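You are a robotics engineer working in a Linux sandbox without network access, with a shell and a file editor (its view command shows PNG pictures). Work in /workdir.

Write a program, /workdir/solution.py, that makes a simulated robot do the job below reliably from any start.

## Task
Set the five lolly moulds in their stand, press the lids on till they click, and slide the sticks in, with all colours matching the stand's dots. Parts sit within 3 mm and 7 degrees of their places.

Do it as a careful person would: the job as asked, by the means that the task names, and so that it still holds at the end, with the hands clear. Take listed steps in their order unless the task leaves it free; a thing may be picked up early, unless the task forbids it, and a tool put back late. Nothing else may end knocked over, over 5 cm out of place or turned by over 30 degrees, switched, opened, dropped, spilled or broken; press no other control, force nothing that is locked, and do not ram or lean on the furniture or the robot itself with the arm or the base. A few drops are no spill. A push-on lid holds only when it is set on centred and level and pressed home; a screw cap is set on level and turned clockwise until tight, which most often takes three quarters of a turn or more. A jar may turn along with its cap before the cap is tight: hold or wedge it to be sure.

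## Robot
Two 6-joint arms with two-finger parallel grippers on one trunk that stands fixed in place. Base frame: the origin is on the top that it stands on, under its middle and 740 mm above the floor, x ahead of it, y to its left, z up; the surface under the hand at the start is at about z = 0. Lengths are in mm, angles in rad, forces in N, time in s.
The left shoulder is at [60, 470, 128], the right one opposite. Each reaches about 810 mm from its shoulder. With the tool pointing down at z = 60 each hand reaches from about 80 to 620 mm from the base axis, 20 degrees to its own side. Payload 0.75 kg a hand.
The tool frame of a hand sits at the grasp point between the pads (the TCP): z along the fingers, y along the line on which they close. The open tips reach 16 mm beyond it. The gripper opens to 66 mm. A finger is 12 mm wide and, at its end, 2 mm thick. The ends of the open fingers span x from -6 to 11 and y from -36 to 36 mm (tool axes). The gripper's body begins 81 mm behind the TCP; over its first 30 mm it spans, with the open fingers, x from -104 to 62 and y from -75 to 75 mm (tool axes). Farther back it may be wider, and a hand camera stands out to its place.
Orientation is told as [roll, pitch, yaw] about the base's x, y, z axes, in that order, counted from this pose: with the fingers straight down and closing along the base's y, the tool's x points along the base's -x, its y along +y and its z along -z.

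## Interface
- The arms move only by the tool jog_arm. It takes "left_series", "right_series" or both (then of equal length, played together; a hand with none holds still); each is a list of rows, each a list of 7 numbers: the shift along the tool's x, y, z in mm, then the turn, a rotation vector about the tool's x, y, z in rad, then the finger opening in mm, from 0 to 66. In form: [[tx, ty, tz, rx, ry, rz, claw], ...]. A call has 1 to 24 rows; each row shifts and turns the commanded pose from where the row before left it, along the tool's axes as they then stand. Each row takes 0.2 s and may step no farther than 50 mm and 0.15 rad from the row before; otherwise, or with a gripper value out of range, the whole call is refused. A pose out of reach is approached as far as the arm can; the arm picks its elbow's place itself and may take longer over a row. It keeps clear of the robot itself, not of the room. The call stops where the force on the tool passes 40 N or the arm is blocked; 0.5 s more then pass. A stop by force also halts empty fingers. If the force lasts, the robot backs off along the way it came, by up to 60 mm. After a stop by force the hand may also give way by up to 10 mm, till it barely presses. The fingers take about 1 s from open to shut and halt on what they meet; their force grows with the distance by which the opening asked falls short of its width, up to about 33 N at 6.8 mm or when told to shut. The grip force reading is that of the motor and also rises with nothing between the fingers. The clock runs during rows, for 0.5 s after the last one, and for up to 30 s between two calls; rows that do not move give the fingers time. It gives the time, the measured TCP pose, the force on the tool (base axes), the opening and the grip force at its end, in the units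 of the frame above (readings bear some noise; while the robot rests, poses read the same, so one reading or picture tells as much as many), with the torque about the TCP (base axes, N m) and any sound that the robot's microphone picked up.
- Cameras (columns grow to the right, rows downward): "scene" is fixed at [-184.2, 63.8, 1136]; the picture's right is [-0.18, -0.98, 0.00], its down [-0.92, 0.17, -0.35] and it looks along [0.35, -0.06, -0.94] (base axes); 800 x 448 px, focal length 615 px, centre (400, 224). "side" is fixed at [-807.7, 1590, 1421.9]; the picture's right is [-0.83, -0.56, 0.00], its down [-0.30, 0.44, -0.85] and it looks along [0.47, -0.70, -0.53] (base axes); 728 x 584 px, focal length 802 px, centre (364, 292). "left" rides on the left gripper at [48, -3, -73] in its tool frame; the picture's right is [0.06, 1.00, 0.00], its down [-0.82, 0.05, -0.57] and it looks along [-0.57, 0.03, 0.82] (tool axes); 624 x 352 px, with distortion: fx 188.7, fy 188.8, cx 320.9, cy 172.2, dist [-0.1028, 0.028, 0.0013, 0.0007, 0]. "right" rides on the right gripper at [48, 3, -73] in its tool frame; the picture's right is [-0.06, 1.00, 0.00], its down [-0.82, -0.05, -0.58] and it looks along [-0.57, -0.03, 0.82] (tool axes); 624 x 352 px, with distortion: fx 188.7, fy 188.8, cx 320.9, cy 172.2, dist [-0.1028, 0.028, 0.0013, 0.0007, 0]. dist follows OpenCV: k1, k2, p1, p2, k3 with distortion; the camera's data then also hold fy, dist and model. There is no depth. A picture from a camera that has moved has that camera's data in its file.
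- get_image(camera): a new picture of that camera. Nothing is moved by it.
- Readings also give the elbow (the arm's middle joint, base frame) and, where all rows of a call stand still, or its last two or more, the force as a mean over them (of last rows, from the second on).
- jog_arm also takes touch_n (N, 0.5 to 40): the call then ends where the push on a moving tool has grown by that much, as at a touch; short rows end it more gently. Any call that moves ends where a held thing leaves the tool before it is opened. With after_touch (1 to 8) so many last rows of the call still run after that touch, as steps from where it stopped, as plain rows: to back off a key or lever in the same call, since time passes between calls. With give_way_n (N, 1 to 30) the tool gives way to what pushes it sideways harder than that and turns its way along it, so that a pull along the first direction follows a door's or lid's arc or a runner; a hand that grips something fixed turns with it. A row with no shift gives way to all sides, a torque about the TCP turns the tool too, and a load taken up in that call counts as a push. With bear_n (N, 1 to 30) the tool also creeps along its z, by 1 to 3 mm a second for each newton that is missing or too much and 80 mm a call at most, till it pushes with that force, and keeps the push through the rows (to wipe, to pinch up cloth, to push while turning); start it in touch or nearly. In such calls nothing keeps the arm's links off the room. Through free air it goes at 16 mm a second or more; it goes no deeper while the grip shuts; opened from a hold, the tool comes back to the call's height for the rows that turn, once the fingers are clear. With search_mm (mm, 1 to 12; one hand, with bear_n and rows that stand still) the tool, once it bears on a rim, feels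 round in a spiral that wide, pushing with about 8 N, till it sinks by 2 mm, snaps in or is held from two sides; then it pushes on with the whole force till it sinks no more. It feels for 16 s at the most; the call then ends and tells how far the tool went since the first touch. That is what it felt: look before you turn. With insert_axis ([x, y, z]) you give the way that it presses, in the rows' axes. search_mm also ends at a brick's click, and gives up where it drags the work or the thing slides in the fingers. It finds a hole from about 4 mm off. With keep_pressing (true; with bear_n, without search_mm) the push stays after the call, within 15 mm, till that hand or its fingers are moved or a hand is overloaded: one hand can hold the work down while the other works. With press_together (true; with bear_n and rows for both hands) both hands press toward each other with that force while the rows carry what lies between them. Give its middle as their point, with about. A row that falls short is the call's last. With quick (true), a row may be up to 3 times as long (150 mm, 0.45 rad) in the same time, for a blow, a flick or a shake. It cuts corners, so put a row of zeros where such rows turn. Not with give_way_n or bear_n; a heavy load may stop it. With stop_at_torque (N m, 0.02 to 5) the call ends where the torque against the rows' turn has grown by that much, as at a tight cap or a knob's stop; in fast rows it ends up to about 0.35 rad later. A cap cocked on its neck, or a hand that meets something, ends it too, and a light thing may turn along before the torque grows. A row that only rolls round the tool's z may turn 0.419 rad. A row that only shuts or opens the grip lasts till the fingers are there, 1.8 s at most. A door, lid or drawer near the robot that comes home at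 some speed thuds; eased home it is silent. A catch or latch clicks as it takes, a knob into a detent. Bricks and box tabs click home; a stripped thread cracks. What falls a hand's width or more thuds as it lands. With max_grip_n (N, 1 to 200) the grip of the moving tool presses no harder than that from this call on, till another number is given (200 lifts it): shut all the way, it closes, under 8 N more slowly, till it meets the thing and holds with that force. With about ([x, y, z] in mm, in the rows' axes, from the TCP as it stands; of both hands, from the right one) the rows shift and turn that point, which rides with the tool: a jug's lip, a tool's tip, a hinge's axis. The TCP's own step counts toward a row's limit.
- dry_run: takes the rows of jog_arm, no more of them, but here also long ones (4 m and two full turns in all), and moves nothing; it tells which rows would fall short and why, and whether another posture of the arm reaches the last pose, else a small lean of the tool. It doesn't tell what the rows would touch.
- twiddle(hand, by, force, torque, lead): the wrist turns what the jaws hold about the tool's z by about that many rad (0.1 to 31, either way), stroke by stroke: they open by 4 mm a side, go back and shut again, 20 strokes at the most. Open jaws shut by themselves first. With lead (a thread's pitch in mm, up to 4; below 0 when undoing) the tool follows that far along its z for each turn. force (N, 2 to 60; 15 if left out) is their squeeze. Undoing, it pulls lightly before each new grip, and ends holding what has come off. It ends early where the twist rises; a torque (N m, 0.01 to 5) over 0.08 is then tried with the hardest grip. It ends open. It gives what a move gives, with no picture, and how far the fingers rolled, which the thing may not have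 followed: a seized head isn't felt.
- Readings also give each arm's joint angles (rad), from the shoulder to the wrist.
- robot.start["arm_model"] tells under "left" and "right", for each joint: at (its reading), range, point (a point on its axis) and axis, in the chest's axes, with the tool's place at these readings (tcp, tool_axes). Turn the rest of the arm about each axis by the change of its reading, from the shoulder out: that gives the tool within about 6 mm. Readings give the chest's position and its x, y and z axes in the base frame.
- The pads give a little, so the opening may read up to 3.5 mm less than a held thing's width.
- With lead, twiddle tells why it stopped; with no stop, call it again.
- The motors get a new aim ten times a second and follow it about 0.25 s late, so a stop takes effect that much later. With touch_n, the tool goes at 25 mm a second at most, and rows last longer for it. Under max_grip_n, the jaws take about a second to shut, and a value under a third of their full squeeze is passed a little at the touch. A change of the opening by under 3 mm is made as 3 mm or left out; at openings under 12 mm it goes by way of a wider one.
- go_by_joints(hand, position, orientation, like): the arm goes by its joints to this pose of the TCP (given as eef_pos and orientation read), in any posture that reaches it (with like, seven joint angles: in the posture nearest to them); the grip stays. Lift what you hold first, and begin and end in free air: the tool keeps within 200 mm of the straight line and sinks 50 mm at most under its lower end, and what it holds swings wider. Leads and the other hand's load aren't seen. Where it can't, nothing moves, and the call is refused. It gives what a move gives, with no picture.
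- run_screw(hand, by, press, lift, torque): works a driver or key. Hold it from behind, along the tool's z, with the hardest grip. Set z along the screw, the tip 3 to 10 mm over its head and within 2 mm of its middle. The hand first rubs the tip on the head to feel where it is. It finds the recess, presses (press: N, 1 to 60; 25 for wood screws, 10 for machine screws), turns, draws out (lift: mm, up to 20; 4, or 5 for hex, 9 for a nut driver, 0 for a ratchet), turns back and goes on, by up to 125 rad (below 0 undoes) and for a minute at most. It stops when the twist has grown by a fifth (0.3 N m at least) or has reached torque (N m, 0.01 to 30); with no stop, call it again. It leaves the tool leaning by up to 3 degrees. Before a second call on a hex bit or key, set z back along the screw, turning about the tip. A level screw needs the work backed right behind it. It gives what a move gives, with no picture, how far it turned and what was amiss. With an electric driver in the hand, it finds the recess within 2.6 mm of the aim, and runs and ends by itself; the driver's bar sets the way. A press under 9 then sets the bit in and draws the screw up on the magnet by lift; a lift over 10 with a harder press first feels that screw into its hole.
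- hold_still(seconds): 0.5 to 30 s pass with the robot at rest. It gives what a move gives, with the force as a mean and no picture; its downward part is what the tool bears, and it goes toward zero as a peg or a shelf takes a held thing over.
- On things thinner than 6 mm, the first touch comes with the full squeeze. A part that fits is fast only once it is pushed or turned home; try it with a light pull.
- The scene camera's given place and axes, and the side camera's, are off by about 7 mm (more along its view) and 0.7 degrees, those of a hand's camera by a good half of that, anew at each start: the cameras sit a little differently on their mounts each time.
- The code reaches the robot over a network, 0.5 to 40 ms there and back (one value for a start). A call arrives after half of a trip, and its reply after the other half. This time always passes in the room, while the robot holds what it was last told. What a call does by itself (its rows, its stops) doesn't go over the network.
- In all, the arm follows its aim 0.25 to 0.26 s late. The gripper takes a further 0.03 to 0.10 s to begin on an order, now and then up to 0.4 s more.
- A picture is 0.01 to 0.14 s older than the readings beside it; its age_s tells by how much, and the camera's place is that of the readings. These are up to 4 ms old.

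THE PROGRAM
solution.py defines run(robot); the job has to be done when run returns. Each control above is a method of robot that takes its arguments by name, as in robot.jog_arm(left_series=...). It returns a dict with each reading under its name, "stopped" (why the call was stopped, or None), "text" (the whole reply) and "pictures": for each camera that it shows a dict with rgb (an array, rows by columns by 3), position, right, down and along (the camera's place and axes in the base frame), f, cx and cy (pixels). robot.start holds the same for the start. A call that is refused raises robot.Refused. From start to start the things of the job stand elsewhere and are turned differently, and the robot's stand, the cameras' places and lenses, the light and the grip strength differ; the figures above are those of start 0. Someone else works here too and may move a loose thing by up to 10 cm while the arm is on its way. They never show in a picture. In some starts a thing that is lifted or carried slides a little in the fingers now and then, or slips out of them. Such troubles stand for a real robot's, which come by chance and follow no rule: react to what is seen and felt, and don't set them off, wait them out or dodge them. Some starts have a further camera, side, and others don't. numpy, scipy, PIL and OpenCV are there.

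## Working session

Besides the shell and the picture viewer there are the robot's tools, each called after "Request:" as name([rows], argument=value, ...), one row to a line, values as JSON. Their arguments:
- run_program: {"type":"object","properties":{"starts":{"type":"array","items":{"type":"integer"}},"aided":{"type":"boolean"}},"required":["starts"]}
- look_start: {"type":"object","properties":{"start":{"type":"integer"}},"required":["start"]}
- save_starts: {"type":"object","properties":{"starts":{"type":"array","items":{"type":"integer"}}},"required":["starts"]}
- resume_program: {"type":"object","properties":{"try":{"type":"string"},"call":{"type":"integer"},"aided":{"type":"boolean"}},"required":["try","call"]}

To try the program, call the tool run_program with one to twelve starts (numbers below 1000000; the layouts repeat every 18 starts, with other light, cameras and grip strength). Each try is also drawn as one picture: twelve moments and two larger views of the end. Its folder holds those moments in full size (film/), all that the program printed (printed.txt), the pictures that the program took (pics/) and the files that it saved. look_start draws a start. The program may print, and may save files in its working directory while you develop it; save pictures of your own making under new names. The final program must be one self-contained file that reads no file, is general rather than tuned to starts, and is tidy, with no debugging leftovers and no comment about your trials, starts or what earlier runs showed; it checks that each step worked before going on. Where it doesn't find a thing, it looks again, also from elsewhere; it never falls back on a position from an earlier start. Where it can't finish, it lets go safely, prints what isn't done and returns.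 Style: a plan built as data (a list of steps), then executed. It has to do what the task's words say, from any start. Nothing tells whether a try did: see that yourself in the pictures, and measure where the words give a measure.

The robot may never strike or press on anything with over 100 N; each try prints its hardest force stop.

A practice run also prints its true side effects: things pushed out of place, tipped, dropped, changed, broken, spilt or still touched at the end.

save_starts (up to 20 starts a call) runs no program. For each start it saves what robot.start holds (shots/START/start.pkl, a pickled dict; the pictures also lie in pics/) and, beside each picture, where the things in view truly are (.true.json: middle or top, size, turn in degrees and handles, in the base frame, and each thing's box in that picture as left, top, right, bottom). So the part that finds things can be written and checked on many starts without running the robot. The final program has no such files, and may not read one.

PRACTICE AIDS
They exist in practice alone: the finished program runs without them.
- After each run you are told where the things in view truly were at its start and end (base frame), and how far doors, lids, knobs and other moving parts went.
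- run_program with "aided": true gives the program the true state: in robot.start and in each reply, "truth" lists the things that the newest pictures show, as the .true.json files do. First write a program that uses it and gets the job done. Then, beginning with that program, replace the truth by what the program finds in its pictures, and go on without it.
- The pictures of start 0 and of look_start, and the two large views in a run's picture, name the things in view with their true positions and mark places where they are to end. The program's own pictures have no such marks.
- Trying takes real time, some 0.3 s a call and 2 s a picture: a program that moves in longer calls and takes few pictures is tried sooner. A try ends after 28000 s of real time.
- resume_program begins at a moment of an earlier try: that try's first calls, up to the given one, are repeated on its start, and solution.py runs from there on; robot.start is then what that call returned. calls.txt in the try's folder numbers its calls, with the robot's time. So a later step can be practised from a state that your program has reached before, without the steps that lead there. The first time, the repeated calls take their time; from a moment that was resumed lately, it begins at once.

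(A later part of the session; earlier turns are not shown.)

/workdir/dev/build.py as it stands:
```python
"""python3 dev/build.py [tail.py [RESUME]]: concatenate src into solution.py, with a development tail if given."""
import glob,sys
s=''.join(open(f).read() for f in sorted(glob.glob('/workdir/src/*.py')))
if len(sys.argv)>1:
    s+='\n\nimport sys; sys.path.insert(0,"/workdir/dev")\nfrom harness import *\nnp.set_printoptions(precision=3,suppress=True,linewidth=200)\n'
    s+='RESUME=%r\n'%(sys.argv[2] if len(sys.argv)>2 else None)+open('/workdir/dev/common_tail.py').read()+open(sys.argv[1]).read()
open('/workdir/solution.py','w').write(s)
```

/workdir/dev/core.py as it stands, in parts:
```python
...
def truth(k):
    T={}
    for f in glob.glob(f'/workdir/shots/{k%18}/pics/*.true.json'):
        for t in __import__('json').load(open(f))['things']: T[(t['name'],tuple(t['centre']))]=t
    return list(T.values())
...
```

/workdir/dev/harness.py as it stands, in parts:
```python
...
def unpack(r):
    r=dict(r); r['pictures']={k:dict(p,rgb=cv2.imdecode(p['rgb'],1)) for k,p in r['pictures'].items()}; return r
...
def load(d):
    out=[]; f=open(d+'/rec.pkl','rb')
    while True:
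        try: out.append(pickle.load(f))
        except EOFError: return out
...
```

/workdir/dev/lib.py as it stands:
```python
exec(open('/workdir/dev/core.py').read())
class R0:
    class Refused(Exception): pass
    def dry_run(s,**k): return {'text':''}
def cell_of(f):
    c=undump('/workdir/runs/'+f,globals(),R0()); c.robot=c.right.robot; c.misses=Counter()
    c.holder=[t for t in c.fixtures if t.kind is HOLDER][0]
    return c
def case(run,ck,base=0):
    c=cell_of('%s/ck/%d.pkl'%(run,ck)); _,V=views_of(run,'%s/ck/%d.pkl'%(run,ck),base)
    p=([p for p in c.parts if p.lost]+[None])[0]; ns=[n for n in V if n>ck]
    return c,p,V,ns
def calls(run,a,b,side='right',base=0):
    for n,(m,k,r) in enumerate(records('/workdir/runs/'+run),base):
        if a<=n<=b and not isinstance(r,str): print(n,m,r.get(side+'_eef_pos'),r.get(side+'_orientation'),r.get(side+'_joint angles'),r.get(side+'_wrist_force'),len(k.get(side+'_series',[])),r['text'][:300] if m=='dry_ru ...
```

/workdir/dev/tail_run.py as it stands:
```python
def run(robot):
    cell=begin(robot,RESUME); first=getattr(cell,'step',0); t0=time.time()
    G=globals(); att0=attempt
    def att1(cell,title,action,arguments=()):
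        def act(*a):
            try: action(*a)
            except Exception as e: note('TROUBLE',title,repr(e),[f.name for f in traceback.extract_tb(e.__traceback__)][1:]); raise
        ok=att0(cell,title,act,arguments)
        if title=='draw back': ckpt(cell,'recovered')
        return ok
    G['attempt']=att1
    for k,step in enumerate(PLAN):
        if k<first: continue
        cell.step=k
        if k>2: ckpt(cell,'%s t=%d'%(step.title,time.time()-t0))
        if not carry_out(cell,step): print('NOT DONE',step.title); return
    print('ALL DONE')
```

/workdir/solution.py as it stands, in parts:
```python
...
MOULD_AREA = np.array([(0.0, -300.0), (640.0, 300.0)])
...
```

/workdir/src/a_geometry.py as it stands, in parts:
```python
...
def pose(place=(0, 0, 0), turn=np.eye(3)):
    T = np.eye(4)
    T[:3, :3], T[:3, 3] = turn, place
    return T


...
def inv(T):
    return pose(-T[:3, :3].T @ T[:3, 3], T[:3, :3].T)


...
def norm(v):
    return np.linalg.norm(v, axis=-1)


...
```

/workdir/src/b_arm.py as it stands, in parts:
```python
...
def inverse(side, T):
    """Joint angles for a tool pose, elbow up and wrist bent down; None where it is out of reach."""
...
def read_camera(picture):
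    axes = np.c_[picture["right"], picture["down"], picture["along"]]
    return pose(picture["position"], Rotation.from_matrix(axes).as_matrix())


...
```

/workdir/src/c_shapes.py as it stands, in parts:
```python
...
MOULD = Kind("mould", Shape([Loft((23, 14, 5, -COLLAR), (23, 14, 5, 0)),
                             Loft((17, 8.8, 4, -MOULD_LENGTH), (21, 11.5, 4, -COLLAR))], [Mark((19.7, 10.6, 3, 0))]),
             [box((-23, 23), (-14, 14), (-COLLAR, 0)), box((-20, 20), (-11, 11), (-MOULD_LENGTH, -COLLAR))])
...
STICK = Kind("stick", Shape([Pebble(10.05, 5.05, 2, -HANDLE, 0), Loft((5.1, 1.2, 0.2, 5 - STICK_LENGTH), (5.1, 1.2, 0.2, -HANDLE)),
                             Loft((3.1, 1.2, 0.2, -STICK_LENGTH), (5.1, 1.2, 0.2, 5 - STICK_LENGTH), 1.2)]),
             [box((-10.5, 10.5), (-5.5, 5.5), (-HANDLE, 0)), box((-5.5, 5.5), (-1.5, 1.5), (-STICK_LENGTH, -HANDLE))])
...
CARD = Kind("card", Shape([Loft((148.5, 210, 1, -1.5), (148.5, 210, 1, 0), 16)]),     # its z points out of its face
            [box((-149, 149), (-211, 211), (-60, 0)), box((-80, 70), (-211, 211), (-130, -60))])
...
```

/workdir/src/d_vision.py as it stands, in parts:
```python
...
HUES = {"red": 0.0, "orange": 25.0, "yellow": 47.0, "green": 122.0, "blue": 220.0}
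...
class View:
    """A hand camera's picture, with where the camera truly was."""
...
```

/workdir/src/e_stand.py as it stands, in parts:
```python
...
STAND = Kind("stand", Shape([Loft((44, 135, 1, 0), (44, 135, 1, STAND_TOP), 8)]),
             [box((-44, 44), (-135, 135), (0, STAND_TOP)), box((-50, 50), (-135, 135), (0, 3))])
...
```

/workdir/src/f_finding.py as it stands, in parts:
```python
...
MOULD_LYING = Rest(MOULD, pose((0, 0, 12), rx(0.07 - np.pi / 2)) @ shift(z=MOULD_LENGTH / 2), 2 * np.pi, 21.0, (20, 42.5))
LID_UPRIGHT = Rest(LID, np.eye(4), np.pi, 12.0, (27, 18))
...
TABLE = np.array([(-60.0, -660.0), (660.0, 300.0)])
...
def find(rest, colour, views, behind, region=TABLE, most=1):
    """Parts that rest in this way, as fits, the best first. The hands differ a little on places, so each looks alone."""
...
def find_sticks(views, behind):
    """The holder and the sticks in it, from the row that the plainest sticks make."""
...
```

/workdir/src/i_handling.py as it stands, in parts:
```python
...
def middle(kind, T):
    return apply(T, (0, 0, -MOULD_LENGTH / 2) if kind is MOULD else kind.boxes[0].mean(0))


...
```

```bash
cd /workdir; grep -c "palest\|SURROUNDINGS\|def possible" src/*.py | tr '\n' ' '; cat > dev/v3.py <<'EOF'
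exec(open('/workdir/dev/lib.py').read())
def survey_of(run):
    f=sorted(glob.glob(f'runs/{run}/ck/*.pkl'),key=lambda f:int(os.path.basename(f)[:-4]))[0]; n=int(os.path.basename(f)[:-4])
    c=cell_of(f[5:]); out={'left':[],'right':[]}; h=open(f'runs/{run}/rec.pkl','rb')
    for k in range(n+1):
        m,kw,r=pickle.load(h)
        if m=='get_image':
            a=getattr(c,kw['camera']); p=unpack(r)['pictures'][a.side]; a.read=inverse(a.side,read_camera(p)@inv(a.given_mount)); a.width=66; out[a.side].append(View(p,a))
    return c,{'left':out['left'][-6:],'right':out['right'][8:]}
for run in sys.argv[1:]:
    c,V=survey_of(run); k=int(run.split('start')[1]); TR=truth(k); t=time.time()
    err=lambda p,name: min(norm(p[:2]-np.array(x['centre'])[:2]) for x in TR if x['name']==name)
    behind=[t for t in c.fixtures if t.kind in(STAND,CARD)]
    holder,sticks=find_sticks(V['right'],behind)
    s='sticks %s'%[round(err(p.pose[:3,3],'lolly stick')) for p in sticks]
    old={p.colour:p.pose[:3,3] for p in c.parts if p.kind is STICK}; s+=' same' if all(norm(old[p.colour]-p.pose[:3,3])<8 for p in sticks) else ' DIFFERENT'
    behind+=[holder]+sticks
    for col in HUES: s+=' | '+col[0]+' '+' '.join('%.2f/%d/%d'%(r.match,r.count,err(r.pose[:3,3],'mould lid')) for r in find(LID_UPRIGHT,col,V['right'],behind,TABLE,2))
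    s+=' || '+' '.join('%.2f/%d'%(r.match,err(middle(MOULD,r.pose),'lolly mould')) for r in find(MOULD_LYING,None,V['right']+V['left'],behind,MOULD_AREA,6))
    print(run,s,round(time.time()-t),flush=True)
EOF
(timeout 560 python3 dev/v3.py 017_start0 017_start10 018_start11 018_start12 018_start13 018_start14 018_start15 018_start16 018_start2 020_start17 020_start22 > /tmp/o1.txt 2>&1 & timeout 560 python3 dev/v3.py 020_start29 020_start33 021_start19 021_start21 022_start23 022_start24 024_start36 024_start38 024_start40 024_start41 > /tmp/o2.txt 2>&1; wait); cat /tmp/o1.txt /tmp/o2.txt
```

```text
src/a_geometry.py:0 src/b_arm.py:0 src/c_shapes.py:0 src/d_vision.py:2 src/e_stand.py:0 src/f_finding.py:1 src/g_room.py:0 src/h_job.py:3 src/i_handling.py:0 src/j_fitting.py:0 src/z_run.py:0 017_start0 sticks [13, 11, 13, 12, 12] same | r 0.76/557/10 | o 0.80/597/8 | y 0.77/455/9 | g 0.75/587/5 | b 0.74/549/5 || 0.93/3 0.89/3 0.89/9 0.93/5 0.78/5 23
017_start10 sticks [6, 6, 6, 7, 6] same | r 0.82/574/5 | o 0.85/585/3 | y 0.83/569/5 | g 0.83/531/4 | b  || 0.93/3 0.88/4 0.87/4 0.87/1 0.82/2 0.64/412 23
018_start11 sticks [9, 8, 8, 8, 9] same | r 0.67/586/9 | o 0.70/549/6 | y 0.75/580/3 | g 0.69/603/1 | b 0.64/606/8 || 0.85/5 0.84/10 0.82/4 0.77/7 0.64/4 22
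018_start12 sticks [3, 3, 3, 4, 3] same | r 0.74/552/2 | o 0.71/557/3 | y 0.80/402/2 | g 0.87/503/2 | b 0.76/586/3 || 0.89/1 0.89/3 0.92/1 0.76/1 0.70/3 19
018_start13 sticks [3, 4, 3, 4, 4] same | r 0.70/529/4 | o 0.73/562/4 | y 0.60/553/3 | g 0.72/502/5 | b 0.82/486/5 || 0.82/2 0.77/3 0.74/2 0.72/2 0.73/2 23
018_start14 sticks [7, 6, 8, 7, 7] same | r 0.72/604/3 | o 0.77/476/6 | y 0.86/570/6 | g 0.85/531/2 | b 0.78/607/4 || 0.90/3 0.84/2 0.86/1 0.79/2 0.68/3 21
018_start15 sticks [4, 2, 3, 3, 3] same | r 0.80/589/2 | o 0.74/546/2 | y 0.70/125/2 | g 0.79/535/3 | b  || 0.85/2 0.85/2 0.84/1 0.86/1 0.77/1 19
018_start16 sticks [4, 4, 4, 5, 4] same | r 0.69/605/3 | o 0.75/544/3 | y 0.75/552/7 | g 0.75/558/3 | b 0.79/487/2 || 0.77/6 0.80/7 0.76/4 0.74/3 0.73/4 21
018_start2 sticks [3, 3, 2, 3, 3] same | r 0.65/568/2 | o 0.70/598/3 | y 0.56/601/4 | g 0.65/584/6 | b 0.63/485/1 || 0.87/3 0.87/2 0.86/3 0.89/8 0.78/3 18
020_start17 sticks [3, 3, 2, 3, 4] same | r 0.81/529/4 | o 0.75/548/5 | y 0.74/499/5 | g 0.79/489/5 | b 0.77/537/4 || 0.93/7 0.94/7 0.90/3 0.75/4 0.75/6 21
020_start22 sticks [3, 3, 31, 3, 2] same | r 0.68/584/4 | o 0.73/554/1 | y 0.79/580/1 | g 0.82/566/1 | b 0.80/534/2 || 0.96/8 0.90/4 0.84/7 0.77/5 0.70/4 18
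020_start29 sticks [9, 9, 8, 9, 10] same | r 0.60/533/9 | o 0.78/466/7 | y 0.72/579/4 | g 0.70/604/1 | b 0.63/606/10 || 0.85/11 0.82/4 0.83/6 0.78/6 0.67/4 26
020_start33 sticks [1, 3, 1, 1, 2] same | r 0.83/587/1 | o 0.81/520/1 | y 0.65/112/1 | g 0.86/520/1 | b  || 0.90/1 0.88/2 0.84/1 0.91/3 0.80/2 21
021_start19 sticks [4, 4, 4, 4, 4] same | r 0.75/538/5 | o 0.77/531/5 | y 0.81/502/6 | g 0.85/578/3 | b 0.77/571/4 || 0.91/6 0.87/5 0.94/5 0.95/6 0.78/5 24
021_start21 sticks [5, 4, 5, 5, 4] same | r 0.80/524/7 | o 0.67/511/4 | y 0.70/570/3 | g 0.78/489/4 | b 0.75/590/1 || 0.91/4 0.83/4 0.85/6 0.76/4 0.77/2 23
022_start23 sticks [5, 6, 4, 6, 5] same | r 0.78/545/5 | o 0.79/590/4 | y 0.85/503/3 | g 0.87/407/4 | b 0.81/575/3 || 0.96/7 0.88/7 0.91/7 0.87/6 0.82/7 23
022_start24 sticks [8, 7, 8, 8, 7] same | r 0.81/487/6 | o 0.77/572/7 | y 0.86/542/4 | g 0.79/595/7 | b 0.82/565/7 || 0.93/6 0.95/1 0.83/3 0.84/4 0.75/2 22
024_start36 sticks [12, 10, 12, 11, 11] same | r 0.75/510/9 | o 0.76/593/7 | y 0.74/562/7 | g 0.74/587/4 | b 0.55/585/5 || 0.90/8 0.88/3 0.83/2 0.79/4 0.91/3 0.58/297 19
024_start38 sticks [1, 1, 1, 1, 1] same | r 0.71/566/3 | o 0.73/606/4 | y 0.74/528/5 | g 0.90/382/6 | b 0.78/514/3 || 0.89/3 0.85/7 0.80/4 0.79/3 0.86/9 21
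024_start40 sticks [2, 1, 1, 1, 1] same | r 0.77/554/1 | o 0.74/546/2 | y 0.76/595/2 | g 0.70/594/1 | b 0.81/554/1 || 0.85/5 0.91/5 0.80/3 0.75/7 0.70/1 25
024_start41 sticks [4, 5, 4, 5, 5] same | r 0.74/547/3 | o 0.78/581/2 | y 0.78/374/5 | g 0.79/571/2 | b 0.74/576/2 || 0.82/6 0.81/6 0.82/4 0.86/7 0.74/7 21
```

```bash
cd /workdir; python3 dev/build.py dev/tail_run.py; python3 -m py_compile solution.py && echo ok
```

```text
ok
```

Request:
run_program(starts=[42,43,44,45,46,48])

```text
start 42: the program ran to its end; ended at 945 s after 821 calls; force stops 0; side effects: none; picture: runs/025_start42/film.png
truly, at the start (base frame, mm): lolly mould middle [174.0, -25.0, 12.0], turned 72.0 degrees; lolly stick middle [496.0, -496.0, 58.0], turned -91.0 degrees; lolly mould middle [348.0, -17.0, 12.0], turned 82.0 degrees; lolly stick middle [498.0, -394.0, 58.0], turned -91.0 degrees; lolly mould middle [458.0, -19.0, 12.0], turned 75.0 degrees; lolly stick middle [495.0, -530.0, 58.0], turned -91.0 degrees; lolly mould middle [276.0, 39.0, 12.0], turned 83.0 degrees; lolly stick middle [497.0, -462.0, 58.0], turned -91.0 degrees; lolly mould middle [308.0, 151.0, 12.0], turned 54.0 degrees; lolly stick middle [498.0, -428.0, 58.0], turned -91.0 degrees; mould lid middle [245.0, -405.0, 9.0], turned -138.0 degrees; mould lid middle [348.0, -480.0, 9.0], turned -155.0 degrees; mould lid middle [233.0, -263.0, 9.0], turned -129.0 degrees; mould lid middle [477.0, -178.0, 9.0], turned -171.0 degrees; mould lid middle [476.0, -284.0, 9.0], turned 140.0 degrees; ice block middle [470.0, 560.0, 44.0], turned -90.0 degrees
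truly, at the end (base frame, mm): lolly mould middle [356.0, -264.0, 57.0], turned 90.0 degrees; lolly stick middle [355.0, -114.0, 98.0], turned -91.0 degrees; lolly mould middle [355.0, -165.0, 57.0], turned 90.0 degrees; lolly stick middle [355.0, -165.0, 98.0], turned -90.0 degrees; lolly mould middle [355.0, -114.0, 57.0], turned 90.0 degrees; lolly stick middle [355.0, -215.0, 98.0], turned -90.0 degrees; lolly mould middle [356.0, -314.0, 57.0], turned 90.0 degrees; lolly stick middle [356.0, -264.0, 98.0], turned -89.0 degrees; lolly mould middle [355.0, -214.0, 57.0], turned 90.0 degrees; lolly stick middle [355.0, -314.0, 98.0], turned -90.0 degrees; mould lid middle [355.0, -114.0, 103.0], turned -90.0 degrees; mould lid middle [355.0, -165.0, 103.0], turned -90.0 degrees; mould lid middle [355.0, -214.0, 103.0], turned 90.0 degrees; mould lid middle [356.0, -264.0, 103.0], turned -90.0 degrees; mould lid middle [356.0, -314.0, 103.0], turned 90.0 degrees; short divider middle [399.0, 325.0, 35.0], turned -90.0 degrees
find the parts: the left arm is held up
slide stick 3 in: the yellow stick is not in its seat
slide stick 3 in: the yellow stick was not found
ALL DONE

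start 43: the program ran to its end; ended at 710 s after 585 calls; force stops 0; side effects: none; picture: runs/025_start43/film.png
truly, at the start (base frame, mm): lolly mould middle [117.0, -40.0, 12.0], turned 107.0 degrees; lolly stick middle [388.0, -435.0, 58.0], turned -94.0 degrees; lolly mould middle [295.0, 44.0, 12.0], turned 94.0 degrees; lolly stick middle [396.0, -333.0, 58.0], turned -94.0 degrees; lolly mould middle [421.0, 42.0, 12.0], turned 60.0 degrees; lolly stick middle [385.0, -469.0, 58.0], turned -94.0 degrees; lolly mould middle [218.0, 85.0, 12.0], turned 79.0 degrees; lolly stick middle [391.0, -401.0, 58.0], turned -94.0 degrees; lolly mould middle [287.0, 198.0, 12.0], turned 76.0 degrees; lolly stick middle [393.0, -367.0, 58.0], turned -94.0 degrees; mould lid middle [112.0, -314.0, 9.0], turned -19.0 degrees; mould lid middle [190.0, -354.0, 9.0], turned 69.0 degrees; mould lid middle [150.0, -157.0, 9.0], turned 81.0 degrees; mould lid middle [420.0, -93.0, 9.0], turned -94.0 degrees; mould lid middle [516.0, -446.0, 9.0], turned -137.0 degrees; short divider middle [385.0, 375.0, 35.0], turned -90.0 degrees
truly, at the end (base frame, mm): lolly mould middle [306.0, -264.0, 57.0], turned 90.0 degrees; lolly stick middle [306.0, -65.0, 98.0], turned -90.0 degrees; lolly mould middle [305.0, -114.0, 57.0], turned 90.0 degrees; lolly stick middle [305.0, -114.0, 98.0], turned -89.0 degrees; lolly mould middle [306.0, -165.0, 57.0], turned 90.0 degrees; lolly stick middle [306.0, -166.0, 98.0], turned -90.0 degrees; lolly mould middle [305.0, -65.0, 57.0], turned 90.0 degrees; lolly stick middle [306.0, -215.0, 98.0], turned -90.0 degrees; lolly mould middle [306.0, -215.0, 57.0], turned 90.0 degrees; lolly stick middle [306.0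, -264.0, 98.0], turned -89.0 degrees; mould lid middle [305.0, -65.0, 103.0], turned -90.0 degrees; mould lid middle [305.0, -114.0, 103.0], turned 91.0 degrees; mould lid middle [306.0, -165.0, 103.0], turned 90.0 degrees; mould lid middle [306.0, -215.0, 103.0], turned -90.0 degrees; mould lid middle [306.0, -264.0, 103.0], turned 91.0 degrees; short divider middle [349.0, 375.0, 35.0], turned -90.0 degrees
ALL DONE

start 44: the program ran to its end; ended at 756 s after 660 calls; force stops 0; side effects: none; picture: runs/025_start44/film.png
truly, at the start (base frame, mm): lolly mould middle [204.0, -99.0, 12.0], turned 76.0 degrees; lolly stick middle [450.0, -522.0, 58.0], turned -79.0 degrees; lolly mould middle [331.0, -19.0, 12.0], turned 95.0 degrees; lolly stick middle [430.0, -422.0, 58.0], turned -79.0 degrees; lolly mould middle [417.0, -6.0, 12.0], turned 86.0 degrees; lolly stick middle [456.0, -555.0, 58.0], turned -79.0 degrees; lolly mould middle [190.0, 74.0, 12.0], turned 113.0 degrees; lolly stick middle [443.0, -488.0, 58.0], turned -79.0 degrees; lolly mould middle [519.0, 124.0, 12.0], turned 119.0 degrees; lolly stick middle [437.0, -455.0, 58.0], turned -79.0 degrees; mould lid middle [313.0, -459.0, 9.0], turned -132.0 degrees; mould lid middle [241.0, -335.0, 9.0], turned -129.0 degrees; mould lid middle [223.0, -493.0, 9.0], turned -174.0 degrees; mould lid middle [244.0, -249.0, 9.0], turned 53.0 degrees; mould lid middle [151.0, -341.0, 9.0], turned -67.0 degrees; ice block middle [470.0, 560.0, 44.0], turned -90.0 degrees
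truly, at the end (base frame, mm): lolly mould middle [356.0, -166.0, 57.0], turned 90.0 degrees; lolly stick middle [354.0, -114.0, 98.0], turned -90.0 degrees; lolly mould middle [356.0, -264.0, 57.0], turned 90.0 degrees; lolly stick middle [355.0, -166.0, 98.0], turned -92.0 degrees; lolly mould middle [356.0, -215.0, 57.0], turned 90.0 degrees; lolly stick middle [355.0, -216.0, 98.0], turned -91.0 degrees; lolly mould middle [356.0, -315.0, 57.0], turned 90.0 degrees; lolly stick middle [356.0, -265.0, 98.0], turned -91.0 degrees; lolly mould middle [355.0, -114.0, 57.0], turned 90.0 degrees; lolly stick middle [356.0, -315.0, 98.0], turned -90.0 degrees; mould lid middle [355.0, -114.0, 103.0], turned -90.0 degrees; mould lid middle [356.0, -165.0, 103.0], turned 90.0 degrees; mould lid middle [356.0, -215.0, 103.0], turned -90.0 degrees; mould lid middle [356.0, -264.0, 103.0], turned 90.0 degrees; mould lid middle [356.0, -315.0, 103.0], turned -90.0 degrees; short divider middle [399.0, 325.0, 35.0], turned -90.0 degrees
set lid 5 on its mould: the right arm fell short
ALL DONE

start 45: the program ran to its end; ended at 1153 s after 1011 calls; force stops 0; side effects: none; picture: runs/025_start45/film.png
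truly, at the start (base frame, mm): lolly mould middle [137.0, 10.0, 12.0], turned 56.0 degrees; lolly stick middle [337.0, -442.0, 58.0], turned -108.0 degrees; lolly mould middle [313.0, 52.0, 12.0], turned 87.0 degrees; lolly stick middle [369.0, -345.0, 58.0], turned -108.0 degrees; lolly mould middle [410.0, 41.0, 12.0], turned 101.0 degrees; lolly stick middle [326.0, -474.0, 58.0], turned -108.0 degrees; lolly mould middle [301.0, 194.0, 12.0], turned 84.0 degrees; lolly stick middle [348.0, -409.0, 58.0], turned -108.0 degrees; lolly mould middle [413.0, 161.0, 12.0], turned 54.0 degrees; lolly stick middle [359.0, -377.0, 58.0], turned -108.0 degrees; mould lid middle [204.0, -277.0, 9.0], turned -103.0 degrees; mould lid middle [253.0, -508.0, 9.0], turned -47.0 degrees; mould lid middle [156.0, -205.0, 9.0], turned 23.0 degrees; mould lid middle [547.0, -408.0, 9.0], turned 127.0 degrees; mould lid middle [230.0, -416.0, 9.0], turned -60.0 degrees; short divider middle [399.0, 375.0, 35.0], turned -90.0 degrees
truly, at the end (base frame, mm): lolly mould middle [356.0, -215.0, 57.0], turned 90.0 degrees; lolly stick middle [355.0, -65.0, 98.0], turned 90.0 degrees; lolly mould middle [355.0, -115.0, 57.0], turned 91.0 degrees; lolly stick middle [356.0, -115.0, 98.0], turned -89.0 degrees; lolly mould middle [355.0, -65.0, 57.0], turned 90.0 degrees; lolly stick middle [356.0, -164.0, 98.0], turned -90.0 degrees; lolly mould middle [356.0, -265.0, 57.0], turned 90.0 degrees; lolly stick middle [356.0, -215.0, 98.0], turned -90.0 degrees; lolly mould middle [356.0, -164.0, 57.0], turned 90.0 degrees; lolly stick middle [356.0, -264.0, 98.0], turned -90.0 degrees; mould lid middle [355.0, -65.0, 103.0], turned 90.0 degrees; mould lid middle [355.0, -115.0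, 103.0], turned 91.0 degrees; mould lid middle [356.0, -164.0, 103.0], turned -90.0 degrees; mould lid middle [356.0, -215.0, 103.0], turned -90.0 degrees; mould lid middle [356.0, -265.0, 103.0], turned -90.0 degrees; stick holder middle [345.0, -409.0, 32.0], turned -108.0 degrees
set mould 3 in the stand: the mould was not held so that it reaches its seat
set mould 3 in the stand: the mould could not be brought into the right hand
set mould 3 in the stand: the mould could not be brought into the right hand
set mould 3 in the stand: the mould could not be brought into the right hand
set mould 3 in the stand: the mould could not be brought into the right hand
set mould 3 in the stand: stopped in row 5 (left hand): the held thing left the tool
set lid 3 on its mould: the yellow lid is not where it was
set lid 5 on its mould: the right arm fell short
ALL DONE

start 46: the program ran to its end; ended at 749 s after 651 calls; force stops 0; side effects: none; picture: runs/025_start46/film.png
truly, at the start (base frame, mm): lolly mould middle [151.0, -50.0, 12.0], turned 113.0 degrees; lolly stick middle [406.0, -528.0, 58.0], turned -98.0 degrees; lolly mould middle [284.0, -62.0, 12.0], turned 99.0 degrees; lolly stick middle [420.0, -427.0, 58.0], turned -98.0 degrees; lolly mould middle [411.0, -173.0, 12.0], turned 69.0 degrees; lolly stick middle [401.0, -562.0, 58.0], turned -98.0 degrees; lolly mould middle [194.0, 87.0, 12.0], turned 117.0 degrees; lolly stick middle [411.0, -495.0, 58.0], turned -98.0 degrees; lolly mould middle [385.0, -22.0, 12.0], turned 109.0 degrees; lolly stick middle [415.0, -461.0, 58.0], turned -98.0 degrees; mould lid middle [311.0, -566.0, 9.0], turned -1.0 degrees; mould lid middle [189.0, -369.0, 9.0], turned 70.0 degrees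; mould lid middle [402.0, -364.0, 9.0], turned -120.0 degrees; mould lid middle [246.0, -536.0, 9.0], turned 126.0 degrees; mould lid middle [113.0, -605.0, 9.0], turned -56.0 degrees; ice block middle [420.0, 510.0, 44.0], turned -90.0 degrees
truly, at the end (base frame, mm): lolly mould middle [306.0, -316.0, 57.0], turned 90.0 degrees; lolly stick middle [306.0, -164.0, 98.0], turned -89.0 degrees; lolly mould middle [306.0, -214.0, 57.0], turned 90.0 degrees; lolly stick middle [305.0, -214.0, 98.0], turned -91.0 degrees; lolly mould middle [305.0, -164.0, 57.0], turned 90.0 degrees; lolly stick middle [306.0, -264.0, 98.0], turned -90.0 degrees; lolly mould middle [306.0, -364.0, 57.0], turned 90.0 degrees; lolly stick middle [306.0, -315.0, 98.0], turned -90.0 degrees; lolly mould middle [306.0, -264.0, 57.0], turned 90.0 degrees; lolly stick middle [306.0, -364.0, 98.0], turned -91.0 degrees; mould lid middle [305.0, -164.0, 103.0], turned -90.0 degrees; mould lid middle [306.0, -214.0, 103.0], turned 90.0 degrees; mould lid middle [306.0, -264.0, 103.0], turned -90.0 degrees; mould lid middle [306.0, -316.0, 103.0], turned 90.0 degrees; mould lid middle [306.0, -364.0, 103.0], turned 90.0 degrees; short divider middle [349.0, 275.0, 35.0], turned -90.0 degrees
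set lid 2 on its mould: the right arm fell short
ALL DONE

start 48: the program ran to its end; ended at 775 s after 666 calls; force stops 0; side effects: none; picture: runs/025_start48/film.png
truly, at the start (base frame, mm): lolly mould middle [210.0, 59.0, 12.0], turned 75.0 degrees; lolly stick middle [459.0, -473.0, 58.0], turned -76.0 degrees; lolly mould middle [318.0, 50.0, 12.0], turned 79.0 degrees; lolly stick middle [434.0, -374.0, 58.0], turned -76.0 degrees; lolly mould middle [424.0, 52.0, 12.0], turned 81.0 degrees; lolly stick middle [467.0, -506.0, 58.0], turned -76.0 degrees; lolly mould middle [177.0, 168.0, 12.0], turned 94.0 degrees; lolly stick middle [450.0, -440.0, 58.0], turned -76.0 degrees; lolly mould middle [302.0, 169.0, 12.0], turned 120.0 degrees; lolly stick middle [442.0, -407.0, 58.0], turned -76.0 degrees; mould lid middle [355.0, -373.0, 9.0], turned 118.0 degrees; mould lid middle [266.0, -446.0, 9.0], turned 178.0 degrees; mould lid middle [215.0, -142.0, 9.0], turned 21.0 degrees; mould lid middle [236.0, -239.0, 9.0], turned 22.0 degrees; mould lid middle [145.0, -351.0, 9.0], turned -175.0 degrees; lolly stand middle [355.0, -165.0, 42.0], turned -90.0 degrees
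truly, at the end (base frame, mm): lolly mould middle [355.0, -65.0, 57.0], turned 90.0 degrees; lolly stick middle [356.0, -65.0, 98.0], turned 90.0 degrees; lolly mould middle [356.0, -164.0, 57.0], turned 90.0 degrees; lolly stick middle [356.0, -116.0, 98.0], turned -90.0 degrees; lolly mould middle [356.0, -115.0, 57.0], turned 90.0 degrees; lolly stick middle [356.0, -164.0, 98.0], turned -90.0 degrees; lolly mould middle [356.0, -214.0, 57.0], turned 90.0 degrees; lolly stick middle [356.0, -214.0, 98.0], turned -90.0 degrees; lolly mould middle [356.0, -264.0, 57.0], turned 90.0 degrees; lolly stick middle [356.0, -265.0, 99.0], turned -91.0 degrees; mould lid middle [355.0, -65.0, 103.0], turned 90.0 degrees; mould lid middle [356.0, -115.0, 103.0], turned 90.0 degrees; mould lid middle [356.0, -164.0, 103.0], turned 90.0 degrees; mould lid middle [356.0, -214.0, 103.0], turned 90.0 degrees; mould lid middle [356.0, -264.0, 104.0], turned 90.0 degrees; bottle cap middle [250.0, 378.0, 8.0], turned -90.0 degrees
set mould 5 in the stand: the mould was not held so that it reaches its seat
set lid 1 on its mould: the red lid is not where it was
ALL DONE
```

```bash
cd /workdir; for k in 42 44 45 46 48; do echo == $k snaps $(grep -c snap runs/025_start$k/log.txt); grep -E "TROUBLE|STOP" runs/025_start$k/log.txt | cut -c1-220; done; n=$(grep "ckpt set lid 5" runs/025_start48/log.txt | cut -d' ' -f1); awk -v n=$n '$1>=n && $1<=n+45' runs/025_start48/log.txt | cut -c1-150; grep -h "SOUND\|ckpt press" runs/025_start48/log.txt
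```

```text
== 42 snaps 5
92 TROUBLE find the parts Trouble('the left arm is held up') ['survey', 'views_over', 'view_of', 'follow', 'learn']
617 TROUBLE slide stick 3 in Trouble('the yellow stick is not in its seat') ['slide_stick', 'place']
751 TROUBLE slide stick 3 in Trouble('the yellow stick was not found') ['slide_stick', 'place', 'fetch', 'search']
== 44 snaps 5
488 TROUBLE set lid 5 on its mould Trouble('the right arm fell short') ['set_lid', 'place', 'fetch', 'pick', 'move', 'follow', 'send']
== 45 snaps 5
218 TROUBLE set mould 3 in the stand Trouble('the mould was not held so that it reaches its seat') ['set_mould', 'place', '<genexpr>', 'insert', 'plan_insertion']
292 TROUBLE set mould 3 in the stand Trouble('the mould could not be brought into the right hand') ['set_mould', 'place', 'fetch']
366 TROUBLE set mould 3 in the stand Trouble('the mould could not be brought into the right hand') ['set_mould', 'place', 'fetch']
440 TROUBLE set mould 3 in the stand Trouble('the mould could not be brought into the right hand') ['set_mould', 'place', 'fetch']
517 TROUBLE set mould 3 in the stand Trouble('the mould could not be brought into the right hand') ['set_mould', 'place', 'fetch']
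537 STOP left stopped in row 5 (left hand): the held thing left the tool; the commanded pose is now the measured one
537 TROUBLE set mould 3 in the stand Trouble('stopped in row 5 (left hand): the held thing left the tool') ['set_mould', 'place', 'fetch', 'put_down', 'move', 'follow', 'send']
754 TROUBLE set lid 3 on its mould Trouble('the yellow lid is not where it was') ['set_lid', 'place', 'fetch', 'pick', 'locate']
836 TROUBLE set lid 5 on its mould Trouble('the right arm fell short') ['set_lid', 'place', 'fetch', 'pick', 'move', 'follow', 'send']
== 46 snaps 5
395 TROUBLE set lid 2 on its mould Trouble('the right arm fell short') ['set_lid', 'place', 'fetch', 'pick', 'move', 'follow', 'send']
== 48 snaps 5
315 TROUBLE set mould 5 in the stand Trouble('the mould was not held so that it reaches its seat') ['set_mould', 'place', '<genexpr>', 'insert', 'plan_insertion']
348 TROUBLE set lid 1 on its mould Trouble('the red lid is not where it was') ['set_lid', 'place', 'fetch', 'pick', 'locate']
487 == ckpt set lid 5 on its mould t=608
505 fit locate blue m 0.90 n 154 [-0.6 0.0 2.5 | 0.0 -0.0 -0.2] at [ 146.8 -351.6    0.7]
507 fit locate blue m 1.00 n 154 [0.1 -0.2 -0.4 | -0.0 -0.0 0.2] at [ 146.9 -351.8    0.3]
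509 settle right 1 [1.1 0.1 -1.7 | -0.2 0.1 -0.0]
510 grip right 0 {'max_grip_n': 18.0} -> 33.6 18.3 None
514 fit measure_hold blue m 0.93 n 123 [-0.8 -0.5 4.4 | -0.0 -2.2 0.1] at [ 401.1 -272.5  114.6]
514 fit locate_stand None m 0.98 n 149 [-0.0 0.0 0.6 | -0.0 -0.0 -0.0] at [ 357.5 -165.8    0.5]
514 fit locate_seated None m 0.90 n 88 [0.0 -0.5 -1.4 | -0.0 -0.0 -0.2] at [ 357.2 -266.3   98.1]
520 settle right 4 [0.7 0.0 1.8 | 0.4 0.4 -0.1]
522 SOUND heard: snap
522 grip right 41.1 {} -> 41.0 0.0 None
524 fit locate_stand None m 0.97 n 189 [0.1 0.1 -0.1 | 0.0 -0.0 0.1] at [ 357.6 -165.7    0.4]
524 fit locate_seated blue m 0.89 n 154 [0.4 0.5 0.7 | -0.0 -0.0 -0.1] at [ 357.9 -265.8   95.6]
524 == ckpt press lid 5 till it clicks t=636
527 settle right 0 [-0.9 1.1 0.6 | -0.2 0.1 -0.3]
529 == ckpt slide stick 1 in t=641
393 == ckpt press lid 1 till it clicks t=469
401 SOUND heard: snap
425 == ckpt press lid 2 till it clicks t=519
430 SOUND heard: snap
453 == ckpt press lid 3 till it clicks t=559
459 SOUND heard: snap
481 == ckpt press lid 4 till it clicks t=600
486 SOUND heard: snap
522 SOUND heard: snap
524 == ckpt press lid 5 till it clicks t=636
```

```bash
cd /workdir; n=$(grep -m1 "TROUBLE" runs/025_start45/log.txt | cut -d' ' -f1); awk -v n=$n '$1>=n-45 && $1<=n+110' runs/025_start45/log.txt | grep -v "settle" | cut -c1-140 | head -70
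```

```text
175 grip right 35.4 {} -> 35.3 0.2 None
177 fit locate_stand None m 0.96 n 376 [0.0 0.2 0.1 | 0.0 0.0 -0.0] at [ 355.  -163.6   -0.6]
177 fit locate_seated None m 0.93 n 136 [-0.5 0.1 -0.2 | -0.0 0.0 -0.1] at [ 354.4 -113.6   98.2]
177 == ckpt set mould 3 in the stand t=220
183 fit locate None m 0.93 n 172 [-0.4 1.4 0.2 | 0.4 -0.3 -0.1] at [436.6 196.5  16. ]
185 fit locate None m 0.90 n 155 [-0.2 0.1 0.2 | 0.0 -0.1 -0.1] at [436.5 196.6  16.2]
188 grip left 0 {'max_grip_n': 10.0} -> 38.2 9.3 None
194 fit measure_hold None m 0.85 n 132 [-0.3 0.1 0.5 | -0.1 -0.1 0.3] at [261.9  45.3 164.9]
198 fit hand_over None m 0.81 n 153 [-0.8 -0.7 -2.6 | 0.9 0.1 -0.4] at [264.3  45.8 163.7]
202 grip right 0 {'max_grip_n': 18.0} -> 27.4 15.9 None
203 grip left 58.2 {} -> 58.0 0.1 None
210 fit measure_hold None m 0.65 n 159 [0.1 -0.1 0.5 | 1.7 -0.0 0.1] at [ 400.5 -161.8  205.1]
210 fit measure_hold None m 0.63 n 160 [0.0 0.2 -9.4 | 1.7 0.0 0.1] at [ 400.6 -161.8  205. ]
210 fit measure_hold None m 0.56 n 113 [0.8 0.2 1.8 | 0.3 5.4 0.0] at [ 397.9 -161.7  204.1]
210 fit measure_hold None m 0.52 n 120 [-6.5 -0.9 -0.9 | 0.4 4.0 -0.1] at [ 404.3 -163.   196.7]
210 fit measure_hold None m 0.45 n 179 [-0.0 -0.0 -1.5 | 0.8 -8.7 -0.2] at [ 401.9 -161.9  206.8]
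210 fit measure_hold None m 0.30 n 190 [2.5 -0.2 -4.5 | -0.0 -6.4 1.4] at [ 400.7 -162.3  199.6]
210 fit measure_hold None m 0.59 n 101 [-1.0 -0.1 4.2 | 0.4 15.3 -0.7] at [ 398.6 -162.1  201.5]
210 fit measure_hold None m 0.40 n 111 [-10.7 1.5 3.5 | -0.2 2.9 0.3] at [ 405.7 -160.6  191.7]
210 fit measure_hold None m 0.39 n 185 [-1.5 0.2 -3.4 | 0.5 -14.1 0.1] at [ 405.1 -161.7  207.7]
210 fit measure_hold None m 0.35 n 202 [3.5 1.0 1.5 | 0.5 -6.2 -0.2] at [ 401.8 -161.1  192.3]
210 fit measure_hold None m 0.47 n 154 [-1.1 1.0 1.3 | 3.8 -3.4 0.7] at [ 401.1 -161.9  204.4]
210 fit measure_hold None m 0.79 n 158 [0.2 -0.3 0.3 | -4.9 -0.1 0.3] at [ 400.4 -161.6  205.3]
210 fit locate_stand None m 0.98 n 404 [-0.0 -0.0 0.3 | 0.0 0.0 0.0] at [ 354.9 -163.6   -0.3]
211 fit measure_hold None m 0.79 n 159 [-0.0 -0.0 0.0 | 0.0 -0.0 0.0] at [ 400.4 -161.7  205.3]
215 fit measure_hold None m 0.84 n 159 [0.1 -0.0 -0.1 | -0.2 -0.1 -0.2] at [258.8  60.1 103. ]
217 grip right 39.4 {} -> 39.6 0.1 None
218 TROUBLE set mould 3 in the stand Trouble('the mould was not held so that it reaches its seat') ['set_mould', 'place', '<genexpr>', 'inse
224 == ckpt recovered
228 fit locate None m 0.91 n 169 [0.6 -0.1 -0.1 | -0.0 0.1 -0.0] at [260.7  59.9  84.9]
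230 fit locate None m 0.88 n 182 [0.1 0.2 0.4 | -0.0 0.1 -0.0] at [260.9  60.1  85.2]
232 grip left 0 {'max_grip_n': 10.0} -> 27.4 9.0 None
234 fit measure_hold None m 0.73 n 166 [-0.2 0.3 -0.2 | 1.3 0.3 -0.2] at [259.8  59.9 161.6]
234 fit measure_hold None m 0.72 n 166 [-0.2 0.5 -10.2 | 1.3 0.3 -0.1] at [259.8  59.9 161.5]
234 fit measure_hold None m 0.72 n 165 [-0.2 0.3 -0.2 | 1.3 17.5 0.1] at [259.8  59.9 161.6]
234 fit measure_hold None m 0.54 n 123 [-6.1 0.3 -2.1 | 0.3 1.4 -1.4] at [263.3  59.7 152.8]
234 fit measure_hold None m 0.72 n 166 [-0.2 0.3 -0.2 | 1.3 -16.8 -0.3] at [259.8  59.9 161.6]
234 fit measure_hold None m 0.71 n 166 [2.7 0.5 -9.8 | 1.3 -16.9 -0.3] at [259.8  59.9 161.5]
234 fit measure_hold None m 0.58 n 97 [-0.9 0.3 2.9 | 0.3 17.8 -0.1] at [258.3  59.7 157.7]
234 fit measure_hold None m 0.51 n 105 [-7.2 0.1 -1.0 | 0.7 -2.1 -1.0] at [262.7  59.4 150. ]
234 fit measure_hold None m 0.25 n 185 [-1.5 1.1 -0.6 | -0.5 -7.1 -0.2] at [264.8  60.5 161.6]
234 fit measure_hold None m 0.27 n 187 [-1.0 0.6 -4.9 | -0.2 5.5 0.2] at [264.9  60.1 155.2]
234 fit measure_hold None m 0.70 n 166 [-0.2 0.2 -0.2 | 11.1 0.3 -0.2] at [259.8  59.9 161.5]
234 fit measure_hold None m 0.59 n 169 [-0.0 0.2 -0.4 | -7.6 0.8 -0.0] at [259.7  59.9 161.8]
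238 fit measure_hold None m 0.73 n 164 [0.0 -0.0 -0.1 | 0.1 -0.2 -0.2] at [258.6  59.8 105.6]
238 fit measure_hold None m 0.73 n 163 [0.0 0.0 -10.0 | 0.1 -0.2 -0.1] at [258.6  59.8 105.5]
238 fit measure_hold None m 0.72 n 163 [-0.0 -0.0 -0.0 | 0.1 16.9 -0.1] at [258.6  59.8 105.5]
238 fit measure_hold None m 0.56 n 122 [-6.0 -0.2 -1.7 | 0.3 0.4 -1.2] at [262.3  59.8  96.5]
238 fit measure_hold None m 0.72 n 165 [-0.0 -0.0 0.0 | 0.0 -17.4 -0.1] at [258.6  59.8 105.5]
238 fit measure_hold None m 0.73 n 164 [2.9 0.0 -9.5 | 0.1 -17.4 -0.2] at [258.7  59.8 105.5]
238 fit measure_hold None m 0.57 n 97 [-0.7 -0.3 2.9 | 0.2 17.9 0.0] at [257.1  59.6 102. ]
238 fit measure_hold None m 0.48 n 114 [-12.9 -0.9 5.4 | 0.5 -9.8 -0.7] at [268.   59.3  87.2]
238 fit measure_hold None m 0.28 n 184 [-1.5 0.6 -2.3 | -0.1 -11.2 0.4] at [263.4  60.3 107.6]
238 fit measure_hold None m 0.26 n 198 [5.7 -0.2 -2.2 | 0.0 -4.0 0.5] at [257.9  59.8  97.2]
238 fit measure_hold None m 0.73 n 163 [-0.0 -0.0 -0.0 | 9.8 -0.2 -0.1] at [258.6  59.8 105.6]
238 fit measure_hold None m 0.43 n 177 [0.9 -0.6 0.9 | -3.5 4.9 -0.4] at [258.4  60.1 104.6]
240 grip left 39.4 {} -> 39.2 0.0 None
245 fit locate None m 0.87 n 168 [0.2 0.1 0.1 | 0.0 0.1 -0.3] at [260.3  60.1  85.1]
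247 fit locate None m 0.86 n 179 [-0.2 0.2 -0.1 | -0.1 0.0 0.2] at [260.1  60.3  85.1]
249 grip left 0 {'max_grip_n': 10.0} -> 27.4 7.5 None
251 fit measure_hold None m 0.74 n 166 [-0.2 0.2 0.1 | 0.7 0.4 0.0] at [262.4  60.5 161.1]
251 fit measure_hold None m 0.74 n 166 [-0.3 0.3 -9.8 | 0.7 0.4 0.1] at [262.4  60.5 161. ]
251 fit measure_hold None m 0.64 n 115 [0.1 0.1 1.8 | 0.3 6.2 -0.0] at [260.4  60.4 159.2]
251 fit measure_hold None m 0.52 n 118 [-6.9 -0.2 -0.6 | 0.1 -0.1 -0.3] at [266.5  60.  151.4]
251 fit measure_hold None m 0.74 n 166 [-0.2 0.2 0.1 | 0.7 -16.8 -0.1] at [262.4  60.5 161.1]
251 fit measure_hold None m 0.74 n 166 [2.6 0.3 -9.4 | 0.7 -16.8 -0.0] at [262.4  60.5 161. ]
251 fit measure_hold None m 0.63 n 98 [-1.2 0.2 3.4 | 0.3 19.0 -0.0] at [261.   60.4 157.5]
251 fit measure_hold None m 0.51 n 106 [-9.4 -0.2 1.0 | 0.2 3.8 -0.4] at [266.5  60.  149. ]
251 fit measure_hold None m 0.30 n 187 [-1.8 0.8 -2.2 | -0.3 -11.3 0.4] at [267.3  60.9 162.8]
251 fit measure_hold None m 0.31 n 195 [-8.3 -0.0 0.1 | 0.1 -15.6 0.3] at [275.8  60.1 151.1]
```

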